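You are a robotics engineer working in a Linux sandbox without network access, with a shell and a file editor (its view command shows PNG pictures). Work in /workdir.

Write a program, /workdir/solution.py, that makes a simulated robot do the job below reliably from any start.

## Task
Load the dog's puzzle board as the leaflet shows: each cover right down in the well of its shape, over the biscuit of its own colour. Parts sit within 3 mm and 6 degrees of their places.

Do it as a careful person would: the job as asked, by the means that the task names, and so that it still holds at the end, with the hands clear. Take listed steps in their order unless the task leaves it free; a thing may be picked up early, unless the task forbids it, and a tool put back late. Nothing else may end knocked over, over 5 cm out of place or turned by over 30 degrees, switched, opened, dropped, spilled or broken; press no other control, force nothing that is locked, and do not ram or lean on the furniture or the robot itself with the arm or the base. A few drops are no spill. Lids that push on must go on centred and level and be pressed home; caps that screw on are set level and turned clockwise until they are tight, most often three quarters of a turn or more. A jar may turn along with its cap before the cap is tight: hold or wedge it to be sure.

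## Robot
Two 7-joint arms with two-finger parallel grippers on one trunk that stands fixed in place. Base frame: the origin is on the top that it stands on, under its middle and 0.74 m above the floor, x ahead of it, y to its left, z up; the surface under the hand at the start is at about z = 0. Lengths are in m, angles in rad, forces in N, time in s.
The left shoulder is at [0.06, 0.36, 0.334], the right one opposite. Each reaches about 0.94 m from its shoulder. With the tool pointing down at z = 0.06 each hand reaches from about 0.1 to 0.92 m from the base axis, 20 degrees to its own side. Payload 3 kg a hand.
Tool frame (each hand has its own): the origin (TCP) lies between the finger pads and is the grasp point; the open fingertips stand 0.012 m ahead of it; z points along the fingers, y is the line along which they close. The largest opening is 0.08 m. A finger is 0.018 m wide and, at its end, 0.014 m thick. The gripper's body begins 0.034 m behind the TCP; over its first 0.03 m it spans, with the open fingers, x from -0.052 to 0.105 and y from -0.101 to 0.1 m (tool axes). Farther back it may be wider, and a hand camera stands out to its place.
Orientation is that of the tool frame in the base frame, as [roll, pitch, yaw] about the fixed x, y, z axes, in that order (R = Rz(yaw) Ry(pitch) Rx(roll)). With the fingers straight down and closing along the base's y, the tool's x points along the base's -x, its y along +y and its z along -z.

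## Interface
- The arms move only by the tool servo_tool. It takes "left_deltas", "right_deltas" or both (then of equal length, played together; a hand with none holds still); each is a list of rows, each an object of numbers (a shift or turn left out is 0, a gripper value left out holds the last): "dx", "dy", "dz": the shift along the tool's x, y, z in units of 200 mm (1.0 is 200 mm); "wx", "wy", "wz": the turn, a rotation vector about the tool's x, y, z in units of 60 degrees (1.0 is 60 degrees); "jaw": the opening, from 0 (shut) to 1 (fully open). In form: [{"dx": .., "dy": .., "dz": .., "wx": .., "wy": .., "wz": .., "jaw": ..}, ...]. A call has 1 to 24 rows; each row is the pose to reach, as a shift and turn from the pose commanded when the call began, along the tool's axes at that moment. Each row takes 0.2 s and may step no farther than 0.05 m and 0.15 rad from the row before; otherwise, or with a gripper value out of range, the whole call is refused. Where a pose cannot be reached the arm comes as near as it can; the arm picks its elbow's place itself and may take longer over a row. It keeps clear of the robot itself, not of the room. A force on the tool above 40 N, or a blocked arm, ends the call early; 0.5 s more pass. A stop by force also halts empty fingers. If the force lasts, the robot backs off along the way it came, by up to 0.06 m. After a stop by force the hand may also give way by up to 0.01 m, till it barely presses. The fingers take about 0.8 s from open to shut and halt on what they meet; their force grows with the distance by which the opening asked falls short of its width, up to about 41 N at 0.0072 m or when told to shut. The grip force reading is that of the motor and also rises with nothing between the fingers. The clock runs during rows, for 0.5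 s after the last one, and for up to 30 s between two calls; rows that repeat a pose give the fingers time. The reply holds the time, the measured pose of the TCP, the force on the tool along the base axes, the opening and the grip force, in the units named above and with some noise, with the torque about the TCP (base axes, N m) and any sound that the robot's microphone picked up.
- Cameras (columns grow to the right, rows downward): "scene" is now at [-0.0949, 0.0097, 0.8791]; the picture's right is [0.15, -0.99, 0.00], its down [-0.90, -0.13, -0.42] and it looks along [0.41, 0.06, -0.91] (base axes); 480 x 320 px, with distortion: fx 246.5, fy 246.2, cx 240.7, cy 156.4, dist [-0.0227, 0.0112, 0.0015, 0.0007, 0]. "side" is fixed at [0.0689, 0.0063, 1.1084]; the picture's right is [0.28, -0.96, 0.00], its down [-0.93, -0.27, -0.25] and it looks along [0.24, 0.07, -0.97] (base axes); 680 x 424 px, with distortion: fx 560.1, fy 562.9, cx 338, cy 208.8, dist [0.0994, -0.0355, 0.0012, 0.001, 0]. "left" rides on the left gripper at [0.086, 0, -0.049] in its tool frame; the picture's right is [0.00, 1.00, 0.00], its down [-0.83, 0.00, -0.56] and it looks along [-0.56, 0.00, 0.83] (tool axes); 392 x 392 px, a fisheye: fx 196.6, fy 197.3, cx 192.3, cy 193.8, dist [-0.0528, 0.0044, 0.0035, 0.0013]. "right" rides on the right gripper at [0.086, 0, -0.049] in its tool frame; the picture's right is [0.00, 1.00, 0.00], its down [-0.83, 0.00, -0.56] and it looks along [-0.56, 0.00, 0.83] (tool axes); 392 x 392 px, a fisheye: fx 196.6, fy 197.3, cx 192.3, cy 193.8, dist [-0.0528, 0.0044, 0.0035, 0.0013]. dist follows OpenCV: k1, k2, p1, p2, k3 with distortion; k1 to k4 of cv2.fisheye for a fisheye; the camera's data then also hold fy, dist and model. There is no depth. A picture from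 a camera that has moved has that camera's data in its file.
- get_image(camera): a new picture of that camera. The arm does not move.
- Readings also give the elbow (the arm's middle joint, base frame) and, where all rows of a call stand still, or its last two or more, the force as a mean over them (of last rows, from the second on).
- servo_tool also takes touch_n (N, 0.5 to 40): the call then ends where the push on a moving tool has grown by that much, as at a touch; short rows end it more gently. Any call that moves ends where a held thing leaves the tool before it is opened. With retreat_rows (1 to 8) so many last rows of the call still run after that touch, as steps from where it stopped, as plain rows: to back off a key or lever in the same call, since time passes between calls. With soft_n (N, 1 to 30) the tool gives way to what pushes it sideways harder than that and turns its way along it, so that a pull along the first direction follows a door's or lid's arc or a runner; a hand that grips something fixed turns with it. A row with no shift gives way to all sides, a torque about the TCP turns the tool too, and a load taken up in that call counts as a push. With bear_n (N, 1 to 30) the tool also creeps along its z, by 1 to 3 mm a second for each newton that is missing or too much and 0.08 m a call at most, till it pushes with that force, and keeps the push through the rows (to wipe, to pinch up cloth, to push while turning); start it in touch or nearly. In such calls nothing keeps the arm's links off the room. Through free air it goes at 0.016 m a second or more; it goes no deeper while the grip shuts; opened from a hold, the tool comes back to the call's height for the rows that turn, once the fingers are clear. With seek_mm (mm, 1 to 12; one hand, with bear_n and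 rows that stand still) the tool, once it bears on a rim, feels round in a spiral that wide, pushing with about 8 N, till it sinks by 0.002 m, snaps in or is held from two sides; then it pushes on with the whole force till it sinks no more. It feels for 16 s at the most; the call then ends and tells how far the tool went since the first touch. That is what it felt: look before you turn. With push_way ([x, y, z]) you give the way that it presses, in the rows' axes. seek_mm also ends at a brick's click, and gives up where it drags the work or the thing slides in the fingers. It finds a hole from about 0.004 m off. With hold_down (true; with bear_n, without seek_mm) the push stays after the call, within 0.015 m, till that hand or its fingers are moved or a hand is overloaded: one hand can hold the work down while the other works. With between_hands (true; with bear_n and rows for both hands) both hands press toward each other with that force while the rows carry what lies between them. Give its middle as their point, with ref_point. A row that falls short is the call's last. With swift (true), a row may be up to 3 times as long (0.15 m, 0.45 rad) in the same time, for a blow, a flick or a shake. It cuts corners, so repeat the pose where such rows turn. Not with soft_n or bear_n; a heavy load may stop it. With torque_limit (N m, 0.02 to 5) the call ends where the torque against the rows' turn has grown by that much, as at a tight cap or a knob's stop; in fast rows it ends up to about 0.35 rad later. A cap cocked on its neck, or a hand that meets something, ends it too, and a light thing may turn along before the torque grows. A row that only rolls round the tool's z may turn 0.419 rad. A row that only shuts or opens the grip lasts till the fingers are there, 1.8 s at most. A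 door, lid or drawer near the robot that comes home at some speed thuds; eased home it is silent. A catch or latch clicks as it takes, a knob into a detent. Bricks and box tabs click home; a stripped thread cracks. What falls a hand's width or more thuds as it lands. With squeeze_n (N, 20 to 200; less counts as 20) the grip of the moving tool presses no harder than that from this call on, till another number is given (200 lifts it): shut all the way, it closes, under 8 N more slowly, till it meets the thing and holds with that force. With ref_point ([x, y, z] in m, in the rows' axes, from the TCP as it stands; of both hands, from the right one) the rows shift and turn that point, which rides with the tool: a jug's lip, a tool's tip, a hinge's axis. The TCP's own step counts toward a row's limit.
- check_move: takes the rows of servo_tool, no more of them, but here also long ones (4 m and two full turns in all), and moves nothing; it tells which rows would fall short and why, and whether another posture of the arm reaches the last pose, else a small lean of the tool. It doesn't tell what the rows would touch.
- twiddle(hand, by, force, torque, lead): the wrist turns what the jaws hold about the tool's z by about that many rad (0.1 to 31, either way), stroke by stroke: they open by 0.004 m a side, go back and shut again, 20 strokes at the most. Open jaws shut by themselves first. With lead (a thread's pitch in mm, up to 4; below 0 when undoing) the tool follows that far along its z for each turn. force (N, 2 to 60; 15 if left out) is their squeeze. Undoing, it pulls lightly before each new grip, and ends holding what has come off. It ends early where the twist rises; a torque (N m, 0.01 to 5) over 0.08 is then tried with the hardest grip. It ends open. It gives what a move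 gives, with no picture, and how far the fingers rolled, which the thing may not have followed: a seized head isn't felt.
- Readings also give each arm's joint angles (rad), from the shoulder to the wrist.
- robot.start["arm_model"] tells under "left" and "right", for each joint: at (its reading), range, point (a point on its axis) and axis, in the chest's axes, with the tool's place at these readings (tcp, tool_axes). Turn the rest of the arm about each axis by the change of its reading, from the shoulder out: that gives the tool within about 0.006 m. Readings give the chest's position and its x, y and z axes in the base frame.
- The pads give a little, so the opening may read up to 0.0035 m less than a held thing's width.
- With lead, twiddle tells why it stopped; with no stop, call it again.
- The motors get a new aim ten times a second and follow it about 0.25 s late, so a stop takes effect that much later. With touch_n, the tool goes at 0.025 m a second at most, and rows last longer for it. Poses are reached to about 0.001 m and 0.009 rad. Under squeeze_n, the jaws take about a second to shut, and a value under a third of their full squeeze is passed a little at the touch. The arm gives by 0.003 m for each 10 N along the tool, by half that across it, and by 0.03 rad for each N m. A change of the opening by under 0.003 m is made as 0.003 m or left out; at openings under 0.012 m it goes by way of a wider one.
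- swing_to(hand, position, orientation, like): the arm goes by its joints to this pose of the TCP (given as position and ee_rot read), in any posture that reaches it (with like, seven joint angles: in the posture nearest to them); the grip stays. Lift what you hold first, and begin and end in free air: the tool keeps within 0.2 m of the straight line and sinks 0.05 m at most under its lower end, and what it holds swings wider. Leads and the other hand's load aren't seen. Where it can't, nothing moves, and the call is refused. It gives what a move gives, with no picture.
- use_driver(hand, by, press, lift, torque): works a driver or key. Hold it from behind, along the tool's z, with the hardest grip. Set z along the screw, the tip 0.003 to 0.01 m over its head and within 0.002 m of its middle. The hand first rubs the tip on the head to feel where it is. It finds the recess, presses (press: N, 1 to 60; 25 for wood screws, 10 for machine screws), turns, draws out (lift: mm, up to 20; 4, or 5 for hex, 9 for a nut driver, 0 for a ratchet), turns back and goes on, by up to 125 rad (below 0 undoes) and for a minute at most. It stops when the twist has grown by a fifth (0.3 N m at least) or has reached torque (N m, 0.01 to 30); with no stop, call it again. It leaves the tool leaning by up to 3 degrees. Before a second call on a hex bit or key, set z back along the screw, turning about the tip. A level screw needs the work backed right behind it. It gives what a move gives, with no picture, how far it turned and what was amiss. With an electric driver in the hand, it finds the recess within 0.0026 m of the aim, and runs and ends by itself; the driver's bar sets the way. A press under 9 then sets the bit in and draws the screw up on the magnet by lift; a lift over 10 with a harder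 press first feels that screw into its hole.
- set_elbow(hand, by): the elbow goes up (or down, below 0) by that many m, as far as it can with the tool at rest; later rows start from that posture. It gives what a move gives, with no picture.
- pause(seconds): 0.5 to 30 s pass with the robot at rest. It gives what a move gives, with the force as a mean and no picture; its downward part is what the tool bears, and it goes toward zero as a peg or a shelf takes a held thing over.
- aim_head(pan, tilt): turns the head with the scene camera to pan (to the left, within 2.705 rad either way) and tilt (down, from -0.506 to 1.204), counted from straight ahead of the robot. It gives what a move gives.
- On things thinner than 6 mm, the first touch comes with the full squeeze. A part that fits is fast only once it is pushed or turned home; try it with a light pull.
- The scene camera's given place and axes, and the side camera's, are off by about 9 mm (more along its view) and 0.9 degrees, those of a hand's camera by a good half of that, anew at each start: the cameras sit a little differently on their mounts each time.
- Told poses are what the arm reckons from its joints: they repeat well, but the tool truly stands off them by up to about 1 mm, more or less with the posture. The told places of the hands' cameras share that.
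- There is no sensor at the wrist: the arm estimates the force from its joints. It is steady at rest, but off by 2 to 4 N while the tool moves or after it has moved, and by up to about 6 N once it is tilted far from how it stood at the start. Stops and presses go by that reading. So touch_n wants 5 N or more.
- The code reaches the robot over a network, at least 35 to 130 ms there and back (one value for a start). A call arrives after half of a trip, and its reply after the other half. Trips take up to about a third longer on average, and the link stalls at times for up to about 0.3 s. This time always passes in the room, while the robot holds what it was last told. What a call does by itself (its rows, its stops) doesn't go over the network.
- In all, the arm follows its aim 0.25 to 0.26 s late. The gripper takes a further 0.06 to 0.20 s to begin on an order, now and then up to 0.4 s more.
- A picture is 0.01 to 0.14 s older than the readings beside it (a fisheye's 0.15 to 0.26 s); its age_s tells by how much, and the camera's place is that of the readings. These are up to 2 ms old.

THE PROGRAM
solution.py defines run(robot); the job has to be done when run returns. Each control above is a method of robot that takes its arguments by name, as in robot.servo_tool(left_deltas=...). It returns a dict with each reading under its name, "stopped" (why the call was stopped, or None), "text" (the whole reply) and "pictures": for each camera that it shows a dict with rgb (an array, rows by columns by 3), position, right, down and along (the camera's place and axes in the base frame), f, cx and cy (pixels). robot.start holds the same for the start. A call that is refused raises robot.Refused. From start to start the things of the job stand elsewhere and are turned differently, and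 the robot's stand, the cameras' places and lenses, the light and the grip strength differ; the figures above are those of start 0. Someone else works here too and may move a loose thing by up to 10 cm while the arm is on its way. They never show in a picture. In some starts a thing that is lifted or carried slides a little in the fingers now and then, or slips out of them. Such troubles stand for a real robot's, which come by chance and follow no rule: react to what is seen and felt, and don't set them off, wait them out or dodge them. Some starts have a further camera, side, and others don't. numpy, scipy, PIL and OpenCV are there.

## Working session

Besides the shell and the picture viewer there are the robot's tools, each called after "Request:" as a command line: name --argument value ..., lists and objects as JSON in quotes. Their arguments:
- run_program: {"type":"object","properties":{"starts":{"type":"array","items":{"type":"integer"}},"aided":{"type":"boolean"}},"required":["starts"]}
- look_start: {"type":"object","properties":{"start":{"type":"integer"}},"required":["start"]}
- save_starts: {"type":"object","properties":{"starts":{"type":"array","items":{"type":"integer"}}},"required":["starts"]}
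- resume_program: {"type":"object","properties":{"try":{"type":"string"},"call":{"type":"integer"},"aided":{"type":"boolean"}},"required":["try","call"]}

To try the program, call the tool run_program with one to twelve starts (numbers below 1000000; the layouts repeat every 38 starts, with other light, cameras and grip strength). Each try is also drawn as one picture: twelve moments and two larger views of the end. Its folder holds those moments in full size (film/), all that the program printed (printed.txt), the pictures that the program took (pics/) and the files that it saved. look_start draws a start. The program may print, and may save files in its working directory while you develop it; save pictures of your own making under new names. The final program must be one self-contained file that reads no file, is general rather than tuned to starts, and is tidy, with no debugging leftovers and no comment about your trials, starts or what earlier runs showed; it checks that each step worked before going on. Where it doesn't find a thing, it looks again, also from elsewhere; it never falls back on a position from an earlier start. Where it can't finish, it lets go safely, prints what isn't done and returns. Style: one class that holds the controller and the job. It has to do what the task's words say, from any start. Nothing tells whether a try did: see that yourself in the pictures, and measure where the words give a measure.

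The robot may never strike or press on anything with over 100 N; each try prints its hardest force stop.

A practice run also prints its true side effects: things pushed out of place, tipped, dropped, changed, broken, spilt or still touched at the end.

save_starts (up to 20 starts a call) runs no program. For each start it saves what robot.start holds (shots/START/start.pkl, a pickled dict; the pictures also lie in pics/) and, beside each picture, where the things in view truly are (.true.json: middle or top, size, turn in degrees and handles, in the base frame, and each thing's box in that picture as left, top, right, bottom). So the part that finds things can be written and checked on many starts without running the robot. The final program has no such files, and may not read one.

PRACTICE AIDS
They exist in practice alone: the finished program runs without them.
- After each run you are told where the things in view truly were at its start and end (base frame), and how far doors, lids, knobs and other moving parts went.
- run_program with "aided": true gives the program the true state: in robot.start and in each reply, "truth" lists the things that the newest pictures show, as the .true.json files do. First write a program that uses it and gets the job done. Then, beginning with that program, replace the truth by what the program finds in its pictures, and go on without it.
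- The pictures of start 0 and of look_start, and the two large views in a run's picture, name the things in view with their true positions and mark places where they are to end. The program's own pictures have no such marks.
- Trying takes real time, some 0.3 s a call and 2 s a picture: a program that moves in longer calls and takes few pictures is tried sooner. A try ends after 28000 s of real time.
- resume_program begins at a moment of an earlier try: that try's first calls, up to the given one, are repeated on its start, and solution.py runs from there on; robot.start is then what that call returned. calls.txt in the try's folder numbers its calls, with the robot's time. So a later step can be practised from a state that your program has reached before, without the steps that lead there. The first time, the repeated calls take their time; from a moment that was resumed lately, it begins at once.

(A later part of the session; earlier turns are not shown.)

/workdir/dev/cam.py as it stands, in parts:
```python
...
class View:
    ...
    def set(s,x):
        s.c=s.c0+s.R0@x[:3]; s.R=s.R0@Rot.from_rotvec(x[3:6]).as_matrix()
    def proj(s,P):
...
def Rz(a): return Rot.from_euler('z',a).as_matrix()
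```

View /workdir/v/a.png

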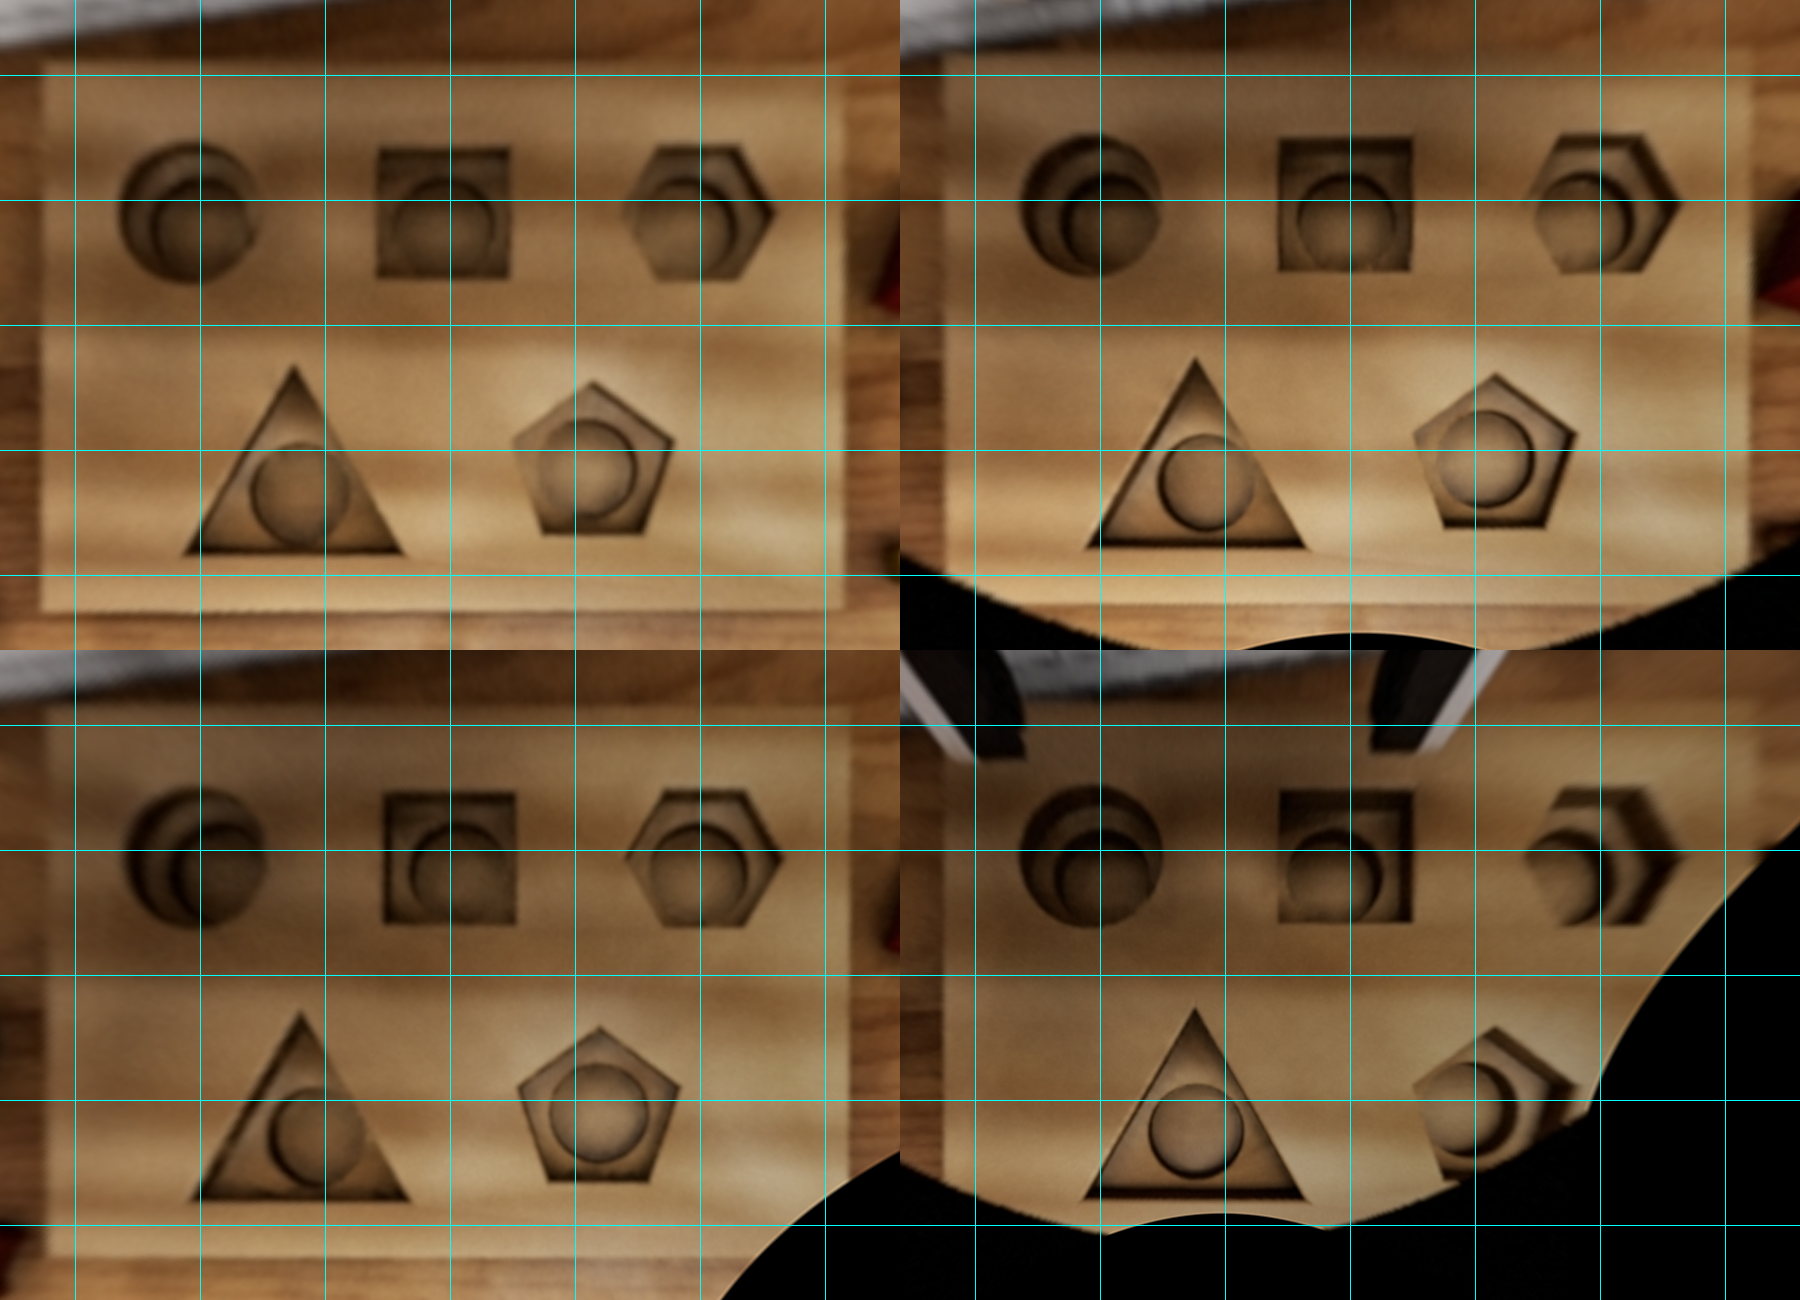

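```bash
cd /workdir; cat > dev/r2.py <<'E'
import sys; sys.path.insert(0,'dev')
from cam import *
import pickle
from scipy.optimize import least_squares
from scipy.ndimage import map_coordinates, gaussian_filter
L=pickle.load(open('runs/004_start0/log.pkl','rb'))
V=[View(o['pictures'][c]) for t,c,o in L if t=='board']
def ring(n,r,a0,m=60):
    if n==0:
        a=np.arange(m)*2*np.pi/m; N=np.c_[np.cos(a),np.sin(a)]; return r*N,N
    P=[];NN=[]
    for i in range(n):
        a=a0+2*np.pi*i/n; nn=np.array([np.cos(a),np.sin(a)]); t=np.array([-nn[1],nn[0]])
        s=np.linspace(-.8,.8,m//n)*r*np.tan(np.pi/n)
        P.append(r*nn+s[:,None]*t); NN.append(np.tile(nn,(len(s),1)))
    return np.vstack(P),np.vstack(NN)
ns=[0,4,6,3,5]
# params: cam6, board x y yaw, top z, wells(5x4), pocket r, z, hx, hy
x0=np.r_[np.zeros(6),.37,.045,np.radians(-91),.026,
 [-.1,.05,.029,0, 0,.05,.027,0, .1,.05,.0275,0, -.06,-.06,.026,0, .06,-.05,.028,0], .021,.016,.16,.11]
def model(x):
    P=[];N=[];G=[]
    for i,n in enumerate(ns):
        cx,cy,r,a=x[10+4*i:14+4*i]
        p,nn=ring(n,r,-np.pi/2+a); P.append(np.c_[p+[cx,cy],np.full(len(p),x[9])]); N.append(nn); G+= [i]*len(p)
        p,nn=ring(0,x[30],0,30); P.append(np.c_[p+[cx,cy],np.full(len(p),x[31])]); N.append(nn); G+= [5+i]*len(p)
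    s=np.linspace(-.9,.9,30)
    for nn,p in [((1,0),np.c_[0*s+x[32],s*x[33]]),((-1,0),np.c_[0*s-x[32],s*x[33]]),((0,1),np.c_[s*x[32],0*s+x[33]]),((0,-1),np.c_[s*x[32],0*s-x[33]])]:
        P.append(np.c_[p,0*s+x[9]]); N.append(-np.tile(nn,(30,1))); G+=[10]*30
    P=np.vstack(P); N=np.vstack(N); N=np.c_[N,0*N[:,0]]
    R=Rz(x[8]); return P@R.T+[x[6],x[7],0],N@R.T,np.array(G)
def measure(v,P,N,G,w):
    g=gaussian_filter(v.rgb.astype(float).mean(2),0.5)
    uv=v.proj(P); T=np.cross([0,0,1],N); t=v.proj(P+1e-4*T)-uv; t/=np.linalg.norm(t,axis=1)[:,None]
    n=np.c_[t[:,1],-t[:,0]]; n*=np.sign(((v.proj(P+1e-4*N)-uv)*n).sum(1))[:,None]
    s=np.arange(-w,w+.01,.25)
    prof=0
    for o in (-1,0,1):
        q=uv[:,None]+s[None,:,None]*n[:,None]+o*t[:,None]
        prof=prof+map_coordinates(g,[q[...,1],q[...,0]],order=3,mode='nearest')/3
    d=np.gradient(prof,axis=1)*4
    k=d[:,1:-1].argmax(1)+1; i=np.arange(len(k)); a,b,c=d[i,k-1],d[i,k],d[i,k+1]
    off=s[k]+.25*np.clip((a-c)/(2*(a-2*b+c)-1e-9),-.5,.5)
    rr=np.linalg.norm(uv-v.cc,axis=1)
    ok=(b>3)&(b>=a)&(b>=c)&(rr<185)&(uv[:,1]<250)
    far=((P-v.c)*N).sum(1)>0
    ok&=~((G>=5)&(G<10)&~far)
    return ok,uv+off[:,None]*n,n,far
x=x0.copy()
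for it,w in enumerate([10,8,5,3,2,2,2,2]):
    P,N,G=model(x); M=[]
    for v in V: v.set(x[:6]); m=measure(v,P,N,G,w); 
    M=[measure(v,P,N,G,w) for v in V]
    if it<3: M=[(m[0]&((G<5)|(G==10)),)+m[1:] for m in M]
    free=list(range(9)) if it<3 else [i for i in range(34) if i not in (13,)]
    def res(y):
        xx=x.copy(); xx[free]=y; P,N,G=model(xx); r=[]
        for v,(ok,q,n,far) in zip(V,M):
            v.set(xx[:6]); r.append(((v.proj(P[ok])-q[ok])*n[ok]).sum(1))
        return np.concatenate(r)
    o=least_squares(res,x[free],loss='cauchy',f_scale=max(.3,w/6),x_scale=.001); x[free]=o.x
    print(w,len(o.fun),np.median(abs(o.fun)))
np.set_printoptions(precision=2,suppress=True)
print('cam',x[:3]*1000,np.degrees(x[3:6]),'board',x[6:8]*1000,np.degrees(x[8]),x[9]*1000)
print(x[10:30].reshape(5,4)*[1000,1000,1000,57.3]); print(x[30:]*1000)
P,N,G=model(x)
for v,(ok,q,n,far) in zip(V,M):
    v.set(x[:6]); r=((v.proj(P)-q)*n).sum(1); print(np.median(abs(r[ok])).round(2),np.median(r[ok&far&(G<5)]).round(2),np.median(r[ok&~far&(G<5)]).round(2),np.median(r[ok&(G==10)]).round(2))
np.save('dev/fixL0.npy',x[:6])
E
python3 dev/r2.py
```

```text
10 3317 0.7702250921212195
8 3291 0.7647226389553059
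5 3277 0.7319688025296983
3 4021 0.3336347820743096
2 4066 0.3244189837268697
2 4070 0.3247321079441346
2 4070 0.32484572303084125
2 4070 0.3248523868686755
cam [ -2.32 -28.01  42.36] [-0.2   0.27 -0.  ] board [369.26  45.92] -90.88724451315316 -24.783413215778427
[[-101.69   49.76   28.78    0.  ]
 [   0.41   49.61   26.85   -0.05]
 [ 102.35   49.72   27.83   -0.2 ]
 [ -59.77  -62.21   25.88   -0.  ]
 [  60.18  -52.25   27.91   -0.1 ]]
[ 21.17 -34.54 160.53 110.28]
1.04 0.34 -1.13 0.22
0.49 -0.09 0.09 0.58
0.22 0.11 -0.13 0.09
0.17 0.07 -0.07 -0.01
0.31 -0.0 -0.03 -0.17
0.26 -0.03 0.05 0.82
0.25 0.08 0.1 -0.05
0.34 0.22 -0.18 -0.11
0.55 -0.08 0.32 0.7
0.23 -0.05 -0.03 0.03
0.2 -0.02 -0.12 0.27
0.66 0.23 -0.04 1.17
```

```bash
cd /workdir; sed -i 's/not in (13,)/not in (13,9)/' dev/r2.py; cat >> dev/r2.py <<'E'
# per view free pose
fx=[x[:6].copy() for v in V]
for it in range(4):
    P,N,G=model(x); M=[]
    for v,f in zip(V,fx): v.set(f); M.append(measure(v,P,N,G,2))
    free=[i for i in range(10,32) if i not in (13,)]
    def res(y):
        xx=x.copy(); xx[free]=y[:len(free)]; P,N,G=model(xx); r=[]
        for j,(v,(ok,q,n,far)) in enumerate(zip(V,M)):
            f=y[len(free)+6*j:][:6]
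            v.set(f); r.append(((v.proj(P[ok])-q[ok])*n[ok]).sum(1)); r.append((f-x[:6])/[.002,.002,.002,.005,.005,.005])
        return np.concatenate(r)
    o=least_squares(res,np.r_[x[free],np.concatenate(fx)],loss='cauchy',f_scale=.3,x_scale=.001); x[free]=o.x[:len(free)]; fx=list(o.x[len(free):].reshape(-1,6))
    print(np.median(abs(o.fun)))
print(x[10:30].reshape(5,4)*[1000,1000,1000,57.3]); print(x[30:]*1000)
for v,f in zip(V,fx): print(v.R0@(f[:3]-x[:3])*1000,v.R0@(f[3:]-x[3:6])*1000,v.p['age_s'])
E
python3 dev/r2.py | tail -42
```

```text
2 3991 0.3279887282047393
cam [-2.32  0.76  0.37] [-0.12  0.27 -0.01] board [369.37  45.94] -90.91632338883137 26.0
[[-101.6    49.64   28.75    0.  ]
 [   0.47   49.57   26.82   -0.06]
 [ 102.42   49.71   27.81   -0.17]
 [ -59.61  -62.29   25.88   -0.03]
 [  60.18  -52.18   27.94   -0.04]]
[ 21.21  16.17 160.48 110.3 ]
1.02 0.26 -1.35 -0.45
0.46 -0.01 0.1 0.68
0.18 0.07 -0.1 0.11
0.16 0.12 -0.0 -0.02
0.3 -0.08 -0.09 -0.09
0.25 0.05 -0.1 0.73
0.27 0.01 0.2 0.06
0.41 0.19 -0.39 -0.11
0.52 -0.1 0.45 0.69
0.33 -0.11 0.07 -0.09
0.23 -0.05 0.02 0.2
0.78 0.24 -0.04 1.52
0.13048136543569158
0.13170230552602757
0.13348455420298277
0.1334495648109369
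[[-101.72   49.2    28.73    0.  ]
 [   0.16   49.05   26.84   -0.07]
 [ 101.95   48.93   27.75   -0.18]
 [ -59.8   -62.53   25.8    -0.06]
 [  59.69  -52.63   27.85   -0.15]]
[ 21.13  16.32 160.48 110.3 ]
[ 0.08  0.56 -0.63] [-4.7  -7.38 -2.25] 0.224
[-0.24  0.21  0.01] [ 2.05  4.62 -2.32] 0.223
[-1.32  1.46 -0.33] [-4.35 -5.21 -1.56] 0.213
[-1.16 -0.44 -0.42] [ 2.77 -4.84 -0.99] 0.226
[ 0.15  0.04 -0.03] [-0.2   3.22  3.48] 0.225
[ 0.01 -0.49 -0.17] [ 3.64  1.12 -0.19] 0.215
[-0.21 -0.09  0.27] [ 3.53  5.63 -2.2 ] 0.215
[0.04 0.51 0.13] [-2.54 -0.92 -1.33] 0.204
[-0.3   0.74 -0.75] [-5.46  0.29 -3.  ] 0.214
[ 0.29 -0.4  -0.2 ] [ 4.13 -0.43 -4.89] 0.213
[-0.19  0.32 -0.06] [-0.59  2.09  1.77] 0.206
[-0.54  0.83  0.05] [ 4.35  3.05 -1.31] 0.219
```

```bash
cd /workdir; ls runs/004_start0/film; python3 -c "
import cv2; print(cv2.imread('runs/004_start0/film.png').shape)"
```

```text
00_0s.png
01_4s.png
02_10s.png
03_24s.png
04_30s.png
05_36s.png
06_41s.png
07_48s.png
08_54s.png
09_65s.png
10_70s.png
11_73s.png
(1000, 1280, 3)
```

View /workdir/runs/004_start0/film.png

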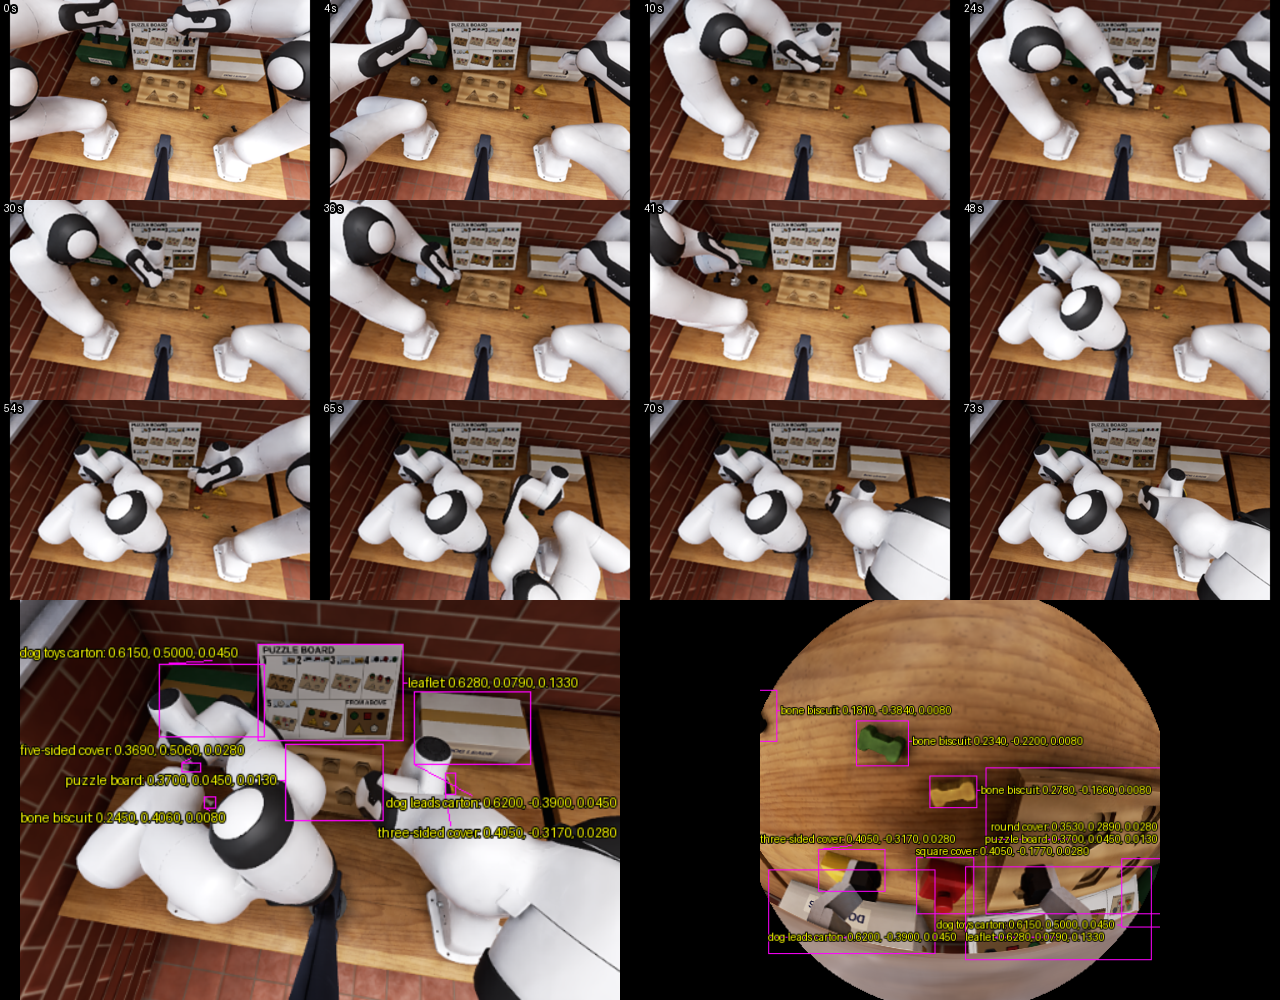

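```bash
cd /workdir; cat > dev/base.py <<'E'
import numpy as np, pickle, time
from scipy.spatial.transform import Rotation as Rot
DOWN=np.diag([-1.,1,-1])
def Rz(a): return Rot.from_euler('z',a).as_matrix()
def Ry(a): return Rot.from_euler('y',a).as_matrix()
def Rx(a): return Rot.from_euler('x',a).as_matrix()
class J:
    def __init__(s,robot):
        s.r=robot; s.last=robot.start; s.log=[]
    def pose(s,h):
        return np.array(s.last[h+'_position']), Rot.from_euler('xyz',s.last[h+'_ee_rot']).as_matrix()
    def rows(s,h,p,R,jaw=None,step=0.04):
        p0,R0=s.pose(h)
        d=R0.T@(np.array(p)-p0); w=Rot.from_matrix(R0.T@R).as_rotvec()
        n=max(1,int(np.ceil(max(np.linalg.norm(d)/step,np.linalg.norm(w)/0.14))))
        rows=[]
        for i in range(1,n+1):
            a=d*i/n/0.2; b=w*i/n/(np.pi/3)
            r=dict(dx=a[0],dy=a[1],dz=a[2],wx=b[0],wy=b[1],wz=b[2])
            if jaw is not None: r['jaw']=jaw
            rows.append({k:float(v) for k,v in r.items()})
        return rows
    def rep(s,h,p,R,tag=''):
        p1,R1=s.pose(h)
        print(tag,h,np.round(p,4),'err',np.round((p1-p)*1000,1),np.round(Rot.from_matrix(R1@R.T).as_rotvec()*1000),s.last['stopped'],s.last[h+'_contact_force'],s.last[h+'_opening'],s.last['t'])
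    def move(s,h,p,R,jaw=None,step=0.04,**kw):
        while True:
            rows=s.rows(h,p,R,jaw,step)
            s.last=s.r.servo_tool(**{h+'_deltas':rows[:24]},**kw)
            s.rep(h,p,R)
            if len(rows)<=24 or s.last['stopped']: break
    def jaw(s,h,j,**kw):
        s.last=s.r.servo_tool(**{h+'_deltas':[dict(jaw=j)]},**kw); print('jaw',j,s.last[h+'_opening'],s.last[h+'_grip_force'],s.last['t'])
    def pic(s,c,tag):
        o=s.r.get_image(camera=c)
        s.log.append((tag,c,o,s.last)); return o
    def swing(s,h,p,R,like=None):
        try:
            kw={} if like is None else dict(like=[float(v) for v in like])
            s.last=s.r.swing_to(hand=h,position=[float(v) for v in p],orientation=[float(v) for v in Rot.from_matrix(R).as_euler('xyz')],**kw)
            s.rep(h,p,R,'swing'); print('   q',s.last[h+'_joint angles'],s.last[h+'_elbow'])
        except s.r.Refused as e: print('refused',e)
    def check(s,h,p,R):
        o=s.r.check_move(**{h+'_deltas':s.rows(h,p,R,step=10)[-1:]}); print('check',h,p,{k:v for k,v in o.items() if k not in('truth','pictures')})
E
cp dev/base.py solution.py; cat >> solution.py <<'E'
def run(robot):
    j=J(robot)
    th=robot.start['truth']
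    get=lambda n:[t for t in th if t['name']==n]
    b=np.array(get('puzzle board')[0]['centre'])
    j.check('right',[0.35,-0.2,0.1],DOWN)
    j.check('right',[0.181,-0.384,0.02],DOWN)
    j.check('right',[0.234,-0.22,0.02],DOWN)
    j.check('left',[0.181,-0.384,0.02],DOWN)
    j.swing('right',[0.25,-0.72,0.4],Rz(-1.0)@DOWN,like=[-1.0,-0.4,0,2.3,0,1.2,0])
    j.swing('left',[0.45,0.45,0.4],DOWN,like=[-0.2,-0.4,0,2.3,0,1.2,0])
    j.pic('scene','sc')
    for pan,tilt in [(1.2,0.6),(-1.2,0.6),(0,1.204)]:
        j.last=robot.aim_head(pan=pan,tilt=tilt); print(list(j.last.get('pictures',{}))); j.pic('scene','sc')
    for a in np.radians([0,-45,-90,-135,45,90,180]):
        j.check('left',[0.181,-0.384,0.02],Rz(a)@DOWN)
    for (x,y,z,a) in [(0,0,0.2,0),(0.03,0,0.12,0),(0,0,0.15,0.8),(0,0,0.15,-0.8),(0.045,0,0.08,0),(-0.045,0.055,0.08,-1.2),(0.04,0.055,0.08,0)]:
        p=np.array([b[0]+x,b[1]+y,z]); R=Rz(a)@DOWN
        j.move('left',p,R); print(j.last['left_joint angles'])
        for k in range(2):
            j.last=robot.pause(seconds=0.5); j.rep('left',p,R,'pause')
        j.pic('left','board')
        for k in range(3): j.move('left',p,R)
    j.move('left',[0.4,0.0,0.25],DOWN)
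    j.move('left',[0.35,-0.3,0.3],Rz(-2.0)@DOWN);print(j.last['left_joint angles'])
    j.last=robot.pause(seconds=0.5); j.pic('left','base')
    pickle.dump(j.log,open('log.pkl','wb'))
E
```

```text
(no output)
```

Request:
run_program --starts '[0]' --aided true

```text
start 0: the program ran to its end; ended at 67 s after 73 calls; force stops 0; side effects: none; picture: runs/005_start0/film.png
truly, at the start (base frame, m): puzzle board middle [0.37, 0.045, 0.013], turned -91.0 degrees; bone biscuit middle [0.234, -0.22, 0.008], turned 64.0 degrees; round cover middle [0.353, 0.289, 0.028], turned 146.0 degrees; bone biscuit middle [0.255, 0.26, 0.008], turned 162.0 degrees; square cover middle [0.405, -0.177, 0.028], turned -111.0 degrees; bone biscuit middle [0.181, -0.384, 0.008], turned 25.0 degrees; six-sided cover middle [0.399, 0.394, 0.028], turned -67.0 degrees; bone biscuit middle [0.278, -0.166, 0.008], turned 104.0 degrees; three-sided cover middle [0.405, -0.317, 0.028], turned 139.0 degrees; bone biscuit middle [0.245, 0.406, 0.008], turned 69.0 degrees; five-sided cover middle [0.369, 0.506, 0.028], turned 59.0 degrees; leaflet middle [0.628, 0.079, 0.133], turned -83.0 degrees; dog toys carton middle [0.615, 0.5, 0.045], turned -93.0 degrees; dog leads carton middle [0.62, -0.39, 0.045], turned -88.0 degrees
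truly, at the end (base frame, m): puzzle board middle [0.37, 0.045, 0.013], turned -91.0 degrees; bone biscuit middle [0.234, -0.22, 0.008], turned 64.0 degrees; round cover middle [0.353, 0.289, 0.028], turned 146.0 degrees; bone biscuit middle [0.255, 0.26, 0.008], turned 162.0 degrees; square cover middle [0.405, -0.177, 0.028], turned -111.0 degrees; bone biscuit middle [0.181, -0.384, 0.008], turned 25.0 degrees; six-sided cover middle [0.399, 0.394, 0.028], turned -67.0 degrees; bone biscuit middle [0.278, -0.166, 0.008], turned 104.0 degrees; three-sided cover middle [0.405, -0.317, 0.028], turned 139.0 degrees; bone biscuit middle [0.245, 0.406, 0.008], turned 69.0 degrees; five-sided cover middle [0.369, 0.506, 0.028], turned 59.0 degrees; dog leads carton middle [0.62, -0.39, 0.045], turned -88.0 degrees
 -1.1, 0.1] 0.0801 36.2
pause left [0.37  0.045 0.15 ] err [-0.1 -0.2  0.1] [0. 3. 9.] None [0.4, -1.1, 0.1] 0.0801 37.3
 left [0.37  0.045 0.15 ] err [-0.3 -0.1  0. ] [ 2. -6. -5.] None [2.3, -1.1, -0.7] 0.0801 38.2
 left [0.37  0.045 0.15 ] err [-0.1  0.3  0.1] [0. 3. 0.] None [-0.1, -1.0, 0.0] 0.0801 39.0
 left [0.37  0.045 0.15 ] err [ 0.1 -0.3  0.1] [-1.  1.  4.] None [-0.8, -0.5, 0.9] 0.0801 39.8
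 left [0.415 0.045 0.08 ] err [0.6 0.4 0.1] [ 2.  4. -2.] None [-1.5, 0.7, 0.4] 0.0801 41.6
[0.386, 0.304, 0.304, 2.47, -0.232, 0.394, 0.888]
pause left [0.415 0.045 0.08 ] err [0.5 0.5 0.3] [ 0.  2. -6.] None [-0.8, 0.2, 0.6] 0.0801 42.9
pause left [0.415 0.045 0.08 ] err [0.5 0.5 0.2] [ 0.  2. -6.] None [-0.8, 0.2, 0.6] 0.0801 44.0
 left [0.415 0.045 0.08 ] err [0.2 0.2 0.3] [ 0. -4.  2.] None [0.8, 0.7, 1.1] 0.0801 44.9
 left [0.415 0.045 0.08 ] err [ 0.2 -0.9  0. ] [ 0. -4.  2.] None [-0.3, 0.6, 1.8] 0.0801 45.6
 left [0.415 0.045 0.08 ] err [-1.1  0.  -0.1] [1. 5. 2.] None [0.1, 0.8, -0.3] 0.0801 46.4
 left [0.325 0.1   0.08 ] err [ 0.8  1.1 -0.2] [ -6.  -3. -10.] None [1.4, 0.7, 0.1] 0.0801 48.8
[0.119, 0.12, 0.585, 2.805, -0.272, 0.239, -0.244]
pause left [0.325 0.1   0.08 ] err [ 0.6  1.  -0.3] [-4. -2. -7.] None [0.9, 0.3, -0.1] 0.0801 49.9
pause left [0.325 0.1   0.08 ] err [ 0.6  1.  -0.3] [-4. -2. -7.] None [0.9, 0.3, -0.1] 0.0801 51.0
 left [0.325 0.1   0.08 ] err [-0.4 -0.1 -0.5] [ 4. -2.  3.] None [0.4, 0.2, 1.8] 0.0801 51.9
 left [0.325 0.1   0.08 ] err [ 1.  -0.3  0.6] [-5.  7.  2.] None [-1.5, -0.4, 1.5] 0.0801 52.7
 left [0.325 0.1   0.08 ] err [-0.6 -0.3 -0.6] [ 4. -2.  0.] None [-0.5, -1.7, -0.6] 0.0801 53.5
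 left [0.41 0.1  0.08] err [0.4 0.  0.1] [-2.  3.  4.] None [0.0, -0.5, -0.5] 0.0801 55.9
[0.295, 0.229, 0.304, 2.599, -0.201, 0.332, 0.785]
pause left [0.41 0.1  0.08] err [ 0.4 -0.1  0.3] [-2.  2. -2.] None [0.1, -0.5, -0.4] 0.0801 57.0
pause left [0.41 0.1  0.08] err [ 0.4 -0.1  0.2] [-2.  2. -2.] None [0.1, -0.6, -0.4] 0.0801 58.1
 left [0.41 0.1  0.08] err [ 0.4 -0.1  0.2] [-2.  2. -2.] None [0.1, -0.6, -0.5] 0.0801 58.9
 left [0.41 0.1  0.08] err [-0.7 -0.1  0.1] [-2.  2. -2.] None [-1.0, -1.5, -0.7] 0.0801 59.7
 left [0.41 0.1  0.08] err [0.5 0.3 0. ] [ 8. -7. -2.] None [0.2, -1.2, -0.3] 0.0801 60.5
 left [0.4  0.   0.25] err [-1.   0.5  0.8] [-4. -0.  2.] None [-0.6, 0.4, -0.1] 0.0801 62.1
 left [ 0.35 -0.3   0.3 ] err [ 2.1 -0.4 -0.6] [1. 3. 0.] None [0.1, -1.3, 0.9] 0.0801 65.7
[0.675, 0.7, 0.7, 1.29, -0.442, 1.309, -0.63]
```

```bash
cd /workdir; head -42 runs/005_start0/printed.txt | cut -c1-700; sed -i 's/004_start0/005_start0/; s/for t,c,o in L/for t,c,o,_ in L/' dev/r2.py; python3 dev/r2.py | tail -33; python3 -c "
import pickle,cv2,numpy as np
L=pickle.load(open('runs/005_start0/log.pkl','rb'))
ims=[cv2.resize(o['pictures'][c]['rgb'][...,::-1],None,fx=1.5,fy=1.5) for t,c,o,_ in L if t=='sc']
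cv2.imwrite('v/a.png',np.vstack([np.hstack(ims[:2]),np.hstack(ims[2:])]))
cv2.imwrite('v/b.png',cv2.resize(L[-1][2]['pictures']['left']['rgb'][::-1,::-1,::-1],None,fx=2,fy=2))
"
```

```text
check right [0.35, -0.2, 0.1] {'stopped': None, 'text': 'every row is in reach', 'every row is in reach': ''}
check right [0.181, -0.384, 0.02] {'stopped': None, 'text': 'right hand would fall short: row 1 (row 1: joint 4 at its end (1 is at the shoulder); short by 0.188 m and 0.0 rad; no clear posture reaches the last pose from here)', 'right hand would fall short': 'row 1 (row 1: joint 4 at its end (1 is at the shoulder); short by 0.188 m and 0.0 rad; no clear posture reaches the last pose from here)'}
check right [0.234, -0.22, 0.02] {'stopped': None, 'text': 'every row is in reach', 'every row is in reach': ''}
check left [0.181, -0.384, 0.02] {'stopped': None, 'text': "left hand would fall short: row 1 (row 1: the arm would meet the robot's body; short by 0.141 m and 0.0 rad; no clear posture reaches the last pose from here)", 'left hand would fall short': "row 1 (row 1: the arm would meet the robot's body; short by 0.141 m and 0.0 rad; no clear posture reaches the last pose from here)"}
swing right [ 0.25 -0.72  0.4 ] err [ 0.   0.2 -0.1] [ 1. -1. -2.] None [1.8, 0.2, -0.6] 0.0801 3.8
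   q [-1.045, -0.475, -0.035, 2.374, -0.014, 1.243, -0.072] [0.022, -0.3, 0.653]
swing left [0.45 0.45 0.4 ] err [-0.1  0.2  0.2] [-2. -2. -2.] None [-0.1, -1.9, 0.3] 0.0801 4.9
   q [-0.087, -0.501, -0.12, 2.393, -0.058, 1.246, -0.176] [-0.021, 0.3629, 0.65]
[]
[]
[]
check left [0.181, -0.384, 0.02] {'stopped': None, 'text': 'left hand would fall short: row 1 (row 1: the arm would meet the other arm; short by 0.145 m and 0.0 rad; no clear posture reaches the last pose from here)', 'left hand would fall short': 'row 1 (row 1: the arm would meet the other arm; short by 0.145 m and 0.0 rad; no clear posture reaches the last pose from here)'}
check left [0.181, -0.384, 0.02] {'stopped': None, 'text': "left hand would fall short: row 1 (row 1: the arm would meet the robot's body; short by 0.161 m and 0.14 rad; no clear posture reaches the last pose from here)", 'left hand would fall short': "row 1 (row 1: the arm would meet the robot's body; short by 0.161 m and 0.14 rad; no clear posture reaches the last pose from here)"}
check left [0.181, -0.384, 0.02] {'stopped': None, 'text': "left hand would fall short: row 1 (row 1: the arm would meet the robot's body; short by 0.16 m and 0.262 rad; no clear posture reaches the last pose from here)", 'left hand would fall short': "row 1 (row 1: the arm would meet the robot's body; short by 0.16 m and 0.262 rad; no clear posture reaches the last pose from here)"}
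check left [0.181, -0.384, 0.02] {'stopped': None, 'text': 'left hand would fall short: row 1 (row 1: the arm would meet the other arm; short by 0.143 m and 0.349 rad; no clear posture reaches the last pose from here)', 'left hand would fall short': 'row 1 (row 1: the arm would meet the other arm; short by 0.143 m and 0.349 rad; no clear posture reaches the last pose from here)'}
check left [0.181, -0.384, 0.02] {'stopped': None, 'text': "left hand would fall short: row 1 (row 1: the arm would meet the robot's body; short by 0.17 m and 0.14 rad; no clear posture reaches the last pose from here)", 'left hand would fall short': "row 1 (row 1: the arm would meet the robot's body; short by 0.17 m and 0.14 rad; no clear posture reaches the last pose from here)"}
check left [0.181, -0.384, 0.02] {'stopped': None, 'text': 'left hand would fall short: row 1 (row 1: the arm would meet the other arm; short by 0.206 m and 0.332 rad; no clear posture reaches the last pose from here)', 'left hand would fall short': 'row 1 (row 1: the arm would meet the other arm; short by 0.206 m and 0.332 rad; no clear posture reaches the last pose from here)'}
check left [0.181, -0.384, 0.02] {'stopped': None, 'text': 'left hand would fall short: row 1 (row 1: the arm would meet the other arm; short by 0.142 m and 0.471 rad; no clear posture reaches the last pose from here)', 'left hand would fall short': 'row 1 (row 1: the arm would meet the other arm; short by 0.142 m and 0.471 rad; no clear posture reaches the last pose from here)'}
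 left [0.37  0.045 0.2  ] err [-0.4  0.3 -0.6] [5. 0. 2.] None [1.0, -0.5, 0.1] 0.0801 15.2
[0.239, -0.115, 0.564, 2.569, 0.094, 0.677, 0.726]
pause left [0.37  0.045 0.2  ] err [-0.4 -0.5 -0.3] [ 0. -0. -1.] None [0.3, -0.2, 0.9] 0.0801 16.3
pause left [0.37  0.045 0.2  ] err [-0.4 -0.5 -0.3] [ 0. -0. -1.] None [0.3, -0.1, 0.9] 0.0801 17.4
 left [0.37  0.045 0.2  ] err [ 0.8  0.6 -0.3] [ 0. -0. -1.] None [0.9, 0.1, 0.5] 0.0801 18.3
 left [0.37  0.045 0.2  ] err [-0.2 -0.2 -0.6] [ 0. -0. -1.] None [1.1, 1.3, 1.0] 0.0801 19.1
 left [0.37  0.045 0.2  ] err [-0.3 -0.2  0.5] [ 0. -0. -1.] None [-0.8, 0.8, -0.1] 0.0801 19.9
 left [0.4   0.045 0.12 ] err [ 0.3 -0.6  0.7] [ 0. -0. -1.] None [-0.1, -0.1, 0.0] 0.0801 21.1
[0.216, 0.178, 0.504, 2.519, -0.188, 0.475, 0.881]
pause left [0.4   0.045 0.12 ] err [ 0.  -0.4  0.2] [ 0. -0. -1.] None [-0.5, 0.0, 0.0] 0.0801 22.2
pause left [0.4   0.045 0.12 ] err [ 0.  -0.4  0.2] [ 0. -0. -1.] None [-0.5, -0.1, -0.1] 0.0801 23.3
 left [0.4   0.045 0.12 ] err [ 0.3  0.9 -0.1] [ 0. -0. -1.] None [-0.4, -1.0, 0.7] 0.0801 24.1
 left [0.4   0.045 0.12 ] err [ 0.1 -0.5  0. ] [ 0. -0. -1.] None [-1.0, -1.1, 0.9] 0.0801 24.9
 left [0.4   0.045 0.12 ] err [ 0.1 -0.5  0. ] [ 0. -0. -1.] None [-1.0, -1.0, 0.8] 0.0801 25.7
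 left [0.37  0.045 0.15 ] err [0.  0.8 0.7] [-1. -4. 10.] None [1.2, 1.7, 0.0] 0.0801 27.5
[0.298, 0.023, 0.49, 2.597, -0.024, 0.522, 1.621]
pause left [0.37  0.045 0.15 ] err [-0.5  0.8 -0.1] [-1. -1.  7.] None [1.4, 1.5, -0.6] 0.0801 28.6
pause left [0.37  0.045 0.15 ] err [-0.5  0.8 -0.1] [-1. -1.  7.] None [1.2, 1.5, -0.6] 0.0801 29.7
 left [0.37  0.045 0.15 ] err [ 0.5  0.  -0.1] [-1. -1. -2.] None [0.6, 0.3, -0.1] 0.0801 30.6
 left [0.37  0.045 0.15 ] err [-0.5  0.1  0. ] [ 0. -3. -2.] None [1.4, -0.5, -0.5] 0.0801 31.4
 left [0.37  0.045 0.15 ] err [ 0.6 -0.1  0. ] [-1.  6. -2.] None [0.8, 0.1, -1.2] 0.0801 32.1
 left [0.37  0.045 0.15 ] err [-0.1 -0.2  0.1] [0. 3. 6.] None [0.3, -1.1, 0.2] 0.0801 35.1
[0.271, 0.028, 0.52, 2.59, -0.026, 0.529, 0.017]
pause left [0.37  0.045 0.15 ] err [-0.1 -0.2  0.1] [0. 3. 9.] None [0.4, -1.1, 0.1] 0.0801 36.2
2 2772 0.14659818215538467
2 2772 0.14673806658299135
cam [-2.72  1.07  0.37] [-0.    0.43 -0.01] board [369.37  46.06] -90.81297423714247 26.0
[[-101.75   49.64   28.77    0.  ]
 [   0.33   49.44   26.83   -0.16]
 [ 101.91   49.29   27.6    -0.15]
 [ -59.6   -62.28   25.91   -0.02]
 [  60.04  -52.21   27.9     0.12]]
[ 21.23  16.17 161.01 110.34]
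0.18 0.01 -0.02 -0.08
0.14 0.05 -0.01 0.1
0.16 -0.06 0.15 0.07
0.13 0.05 0.02 -0.03
0.14 0.05 -0.0 0.51
0.12 0.0 0.09 -0.08
0.16 -0.03 0.0 0.26
0.12375228618062667
0.12392445544701278
0.12391500117767945
0.12391240309350308
[[-101.74   49.52   28.75    0.  ]
 [   0.28   49.41   26.85   -0.15]
 [ 101.96   49.31   27.67   -0.22]
 [ -59.61  -62.34   25.87   -0.02]
 [  59.95  -52.3    27.91   -0.01]]
[ 21.23  16.18 161.01 110.34]
[-0.11  0.84 -0.04] [-1.69 -0.7  -0.79] 0.212
[-0.04  0.27  0.07] [-1.2   0.2  -0.59] 0.228
[-0.79  0.73 -0.17] [-3.12 -3.43 -1.6 ] 0.233
[-0.57 -0.36 -0.05] [ 1.38 -2.25  0.73] 0.228
[-0.12  0.3  -0.1 ] [-1.59 -1.1  -0.53] 0.233
[ 0.06 -0.05 -0.05] [-0.13  0.84  0.45] 0.228
[-0.19  0.18 -0.1 ] [-1.6  -0.34  0.7 ] 0.21
```

View /workdir/v/a.png

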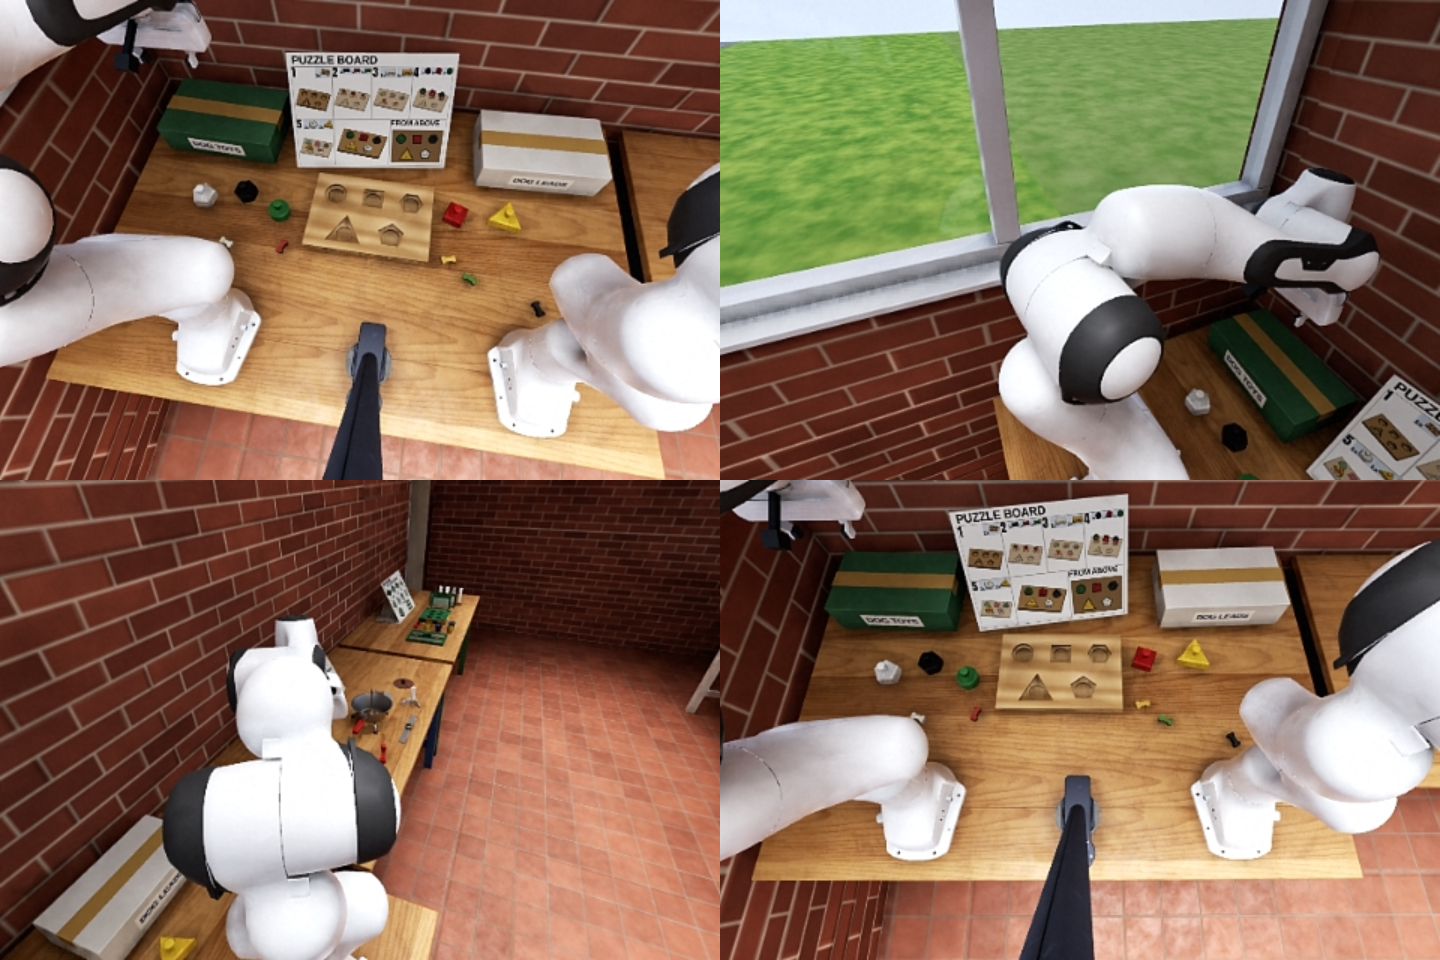

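View /workdir/v/b.png

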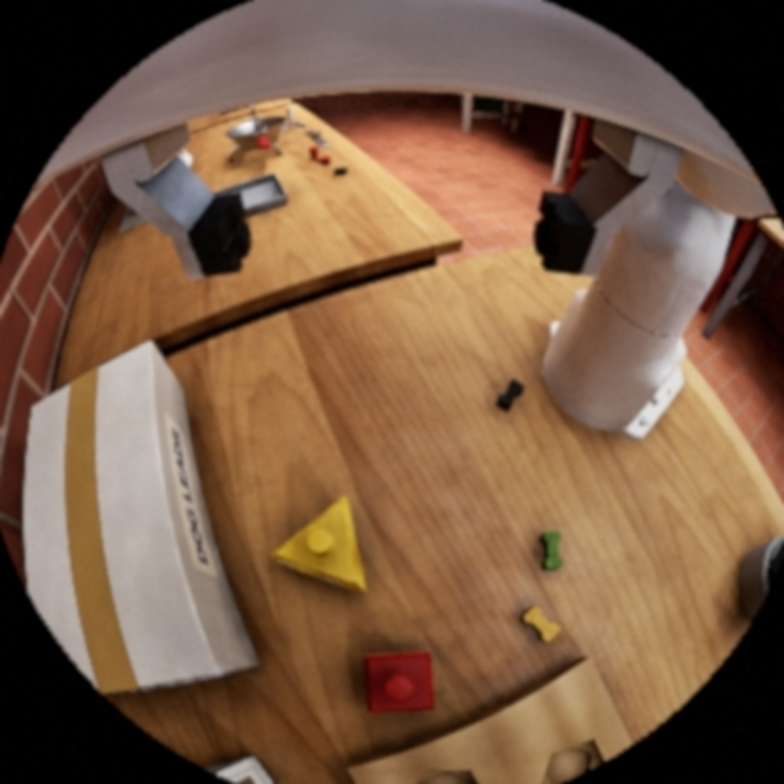

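```bash
cd /workdir; cp dev/base.py solution.py; cat >> solution.py <<'E'
def run(robot):
    j=J(robot)
    j.move('right',[0.45,-0.36,0.25],DOWN)
    j.move('left',[0.45,0.4,0.25],DOWN)
    out=[]
    t0=time.time()
    for az in [0,60,-40]:
      for r in [0.11,0.13,0.16,0.2]:
        for yaw in [0,45,90,135,180,-135,-90,-45]:
            p=np.array([0.06+r*np.cos(np.radians(az)),-0.36+r*np.sin(np.radians(az)),0.02]); R=Rz(np.radians(az+yaw))@DOWN
            o=robot.check_move(right_deltas=j.rows('right',p,R,step=10)[-1:])
            t=o['text']; print(az,r,yaw,t[t.find('(row 1')+7:].replace('(1 is at the shoulder)','').replace('no clear posture reaches the last pose from here','NONE'))
    print(time.time()-t0)
E
```

```text
(no output)
```

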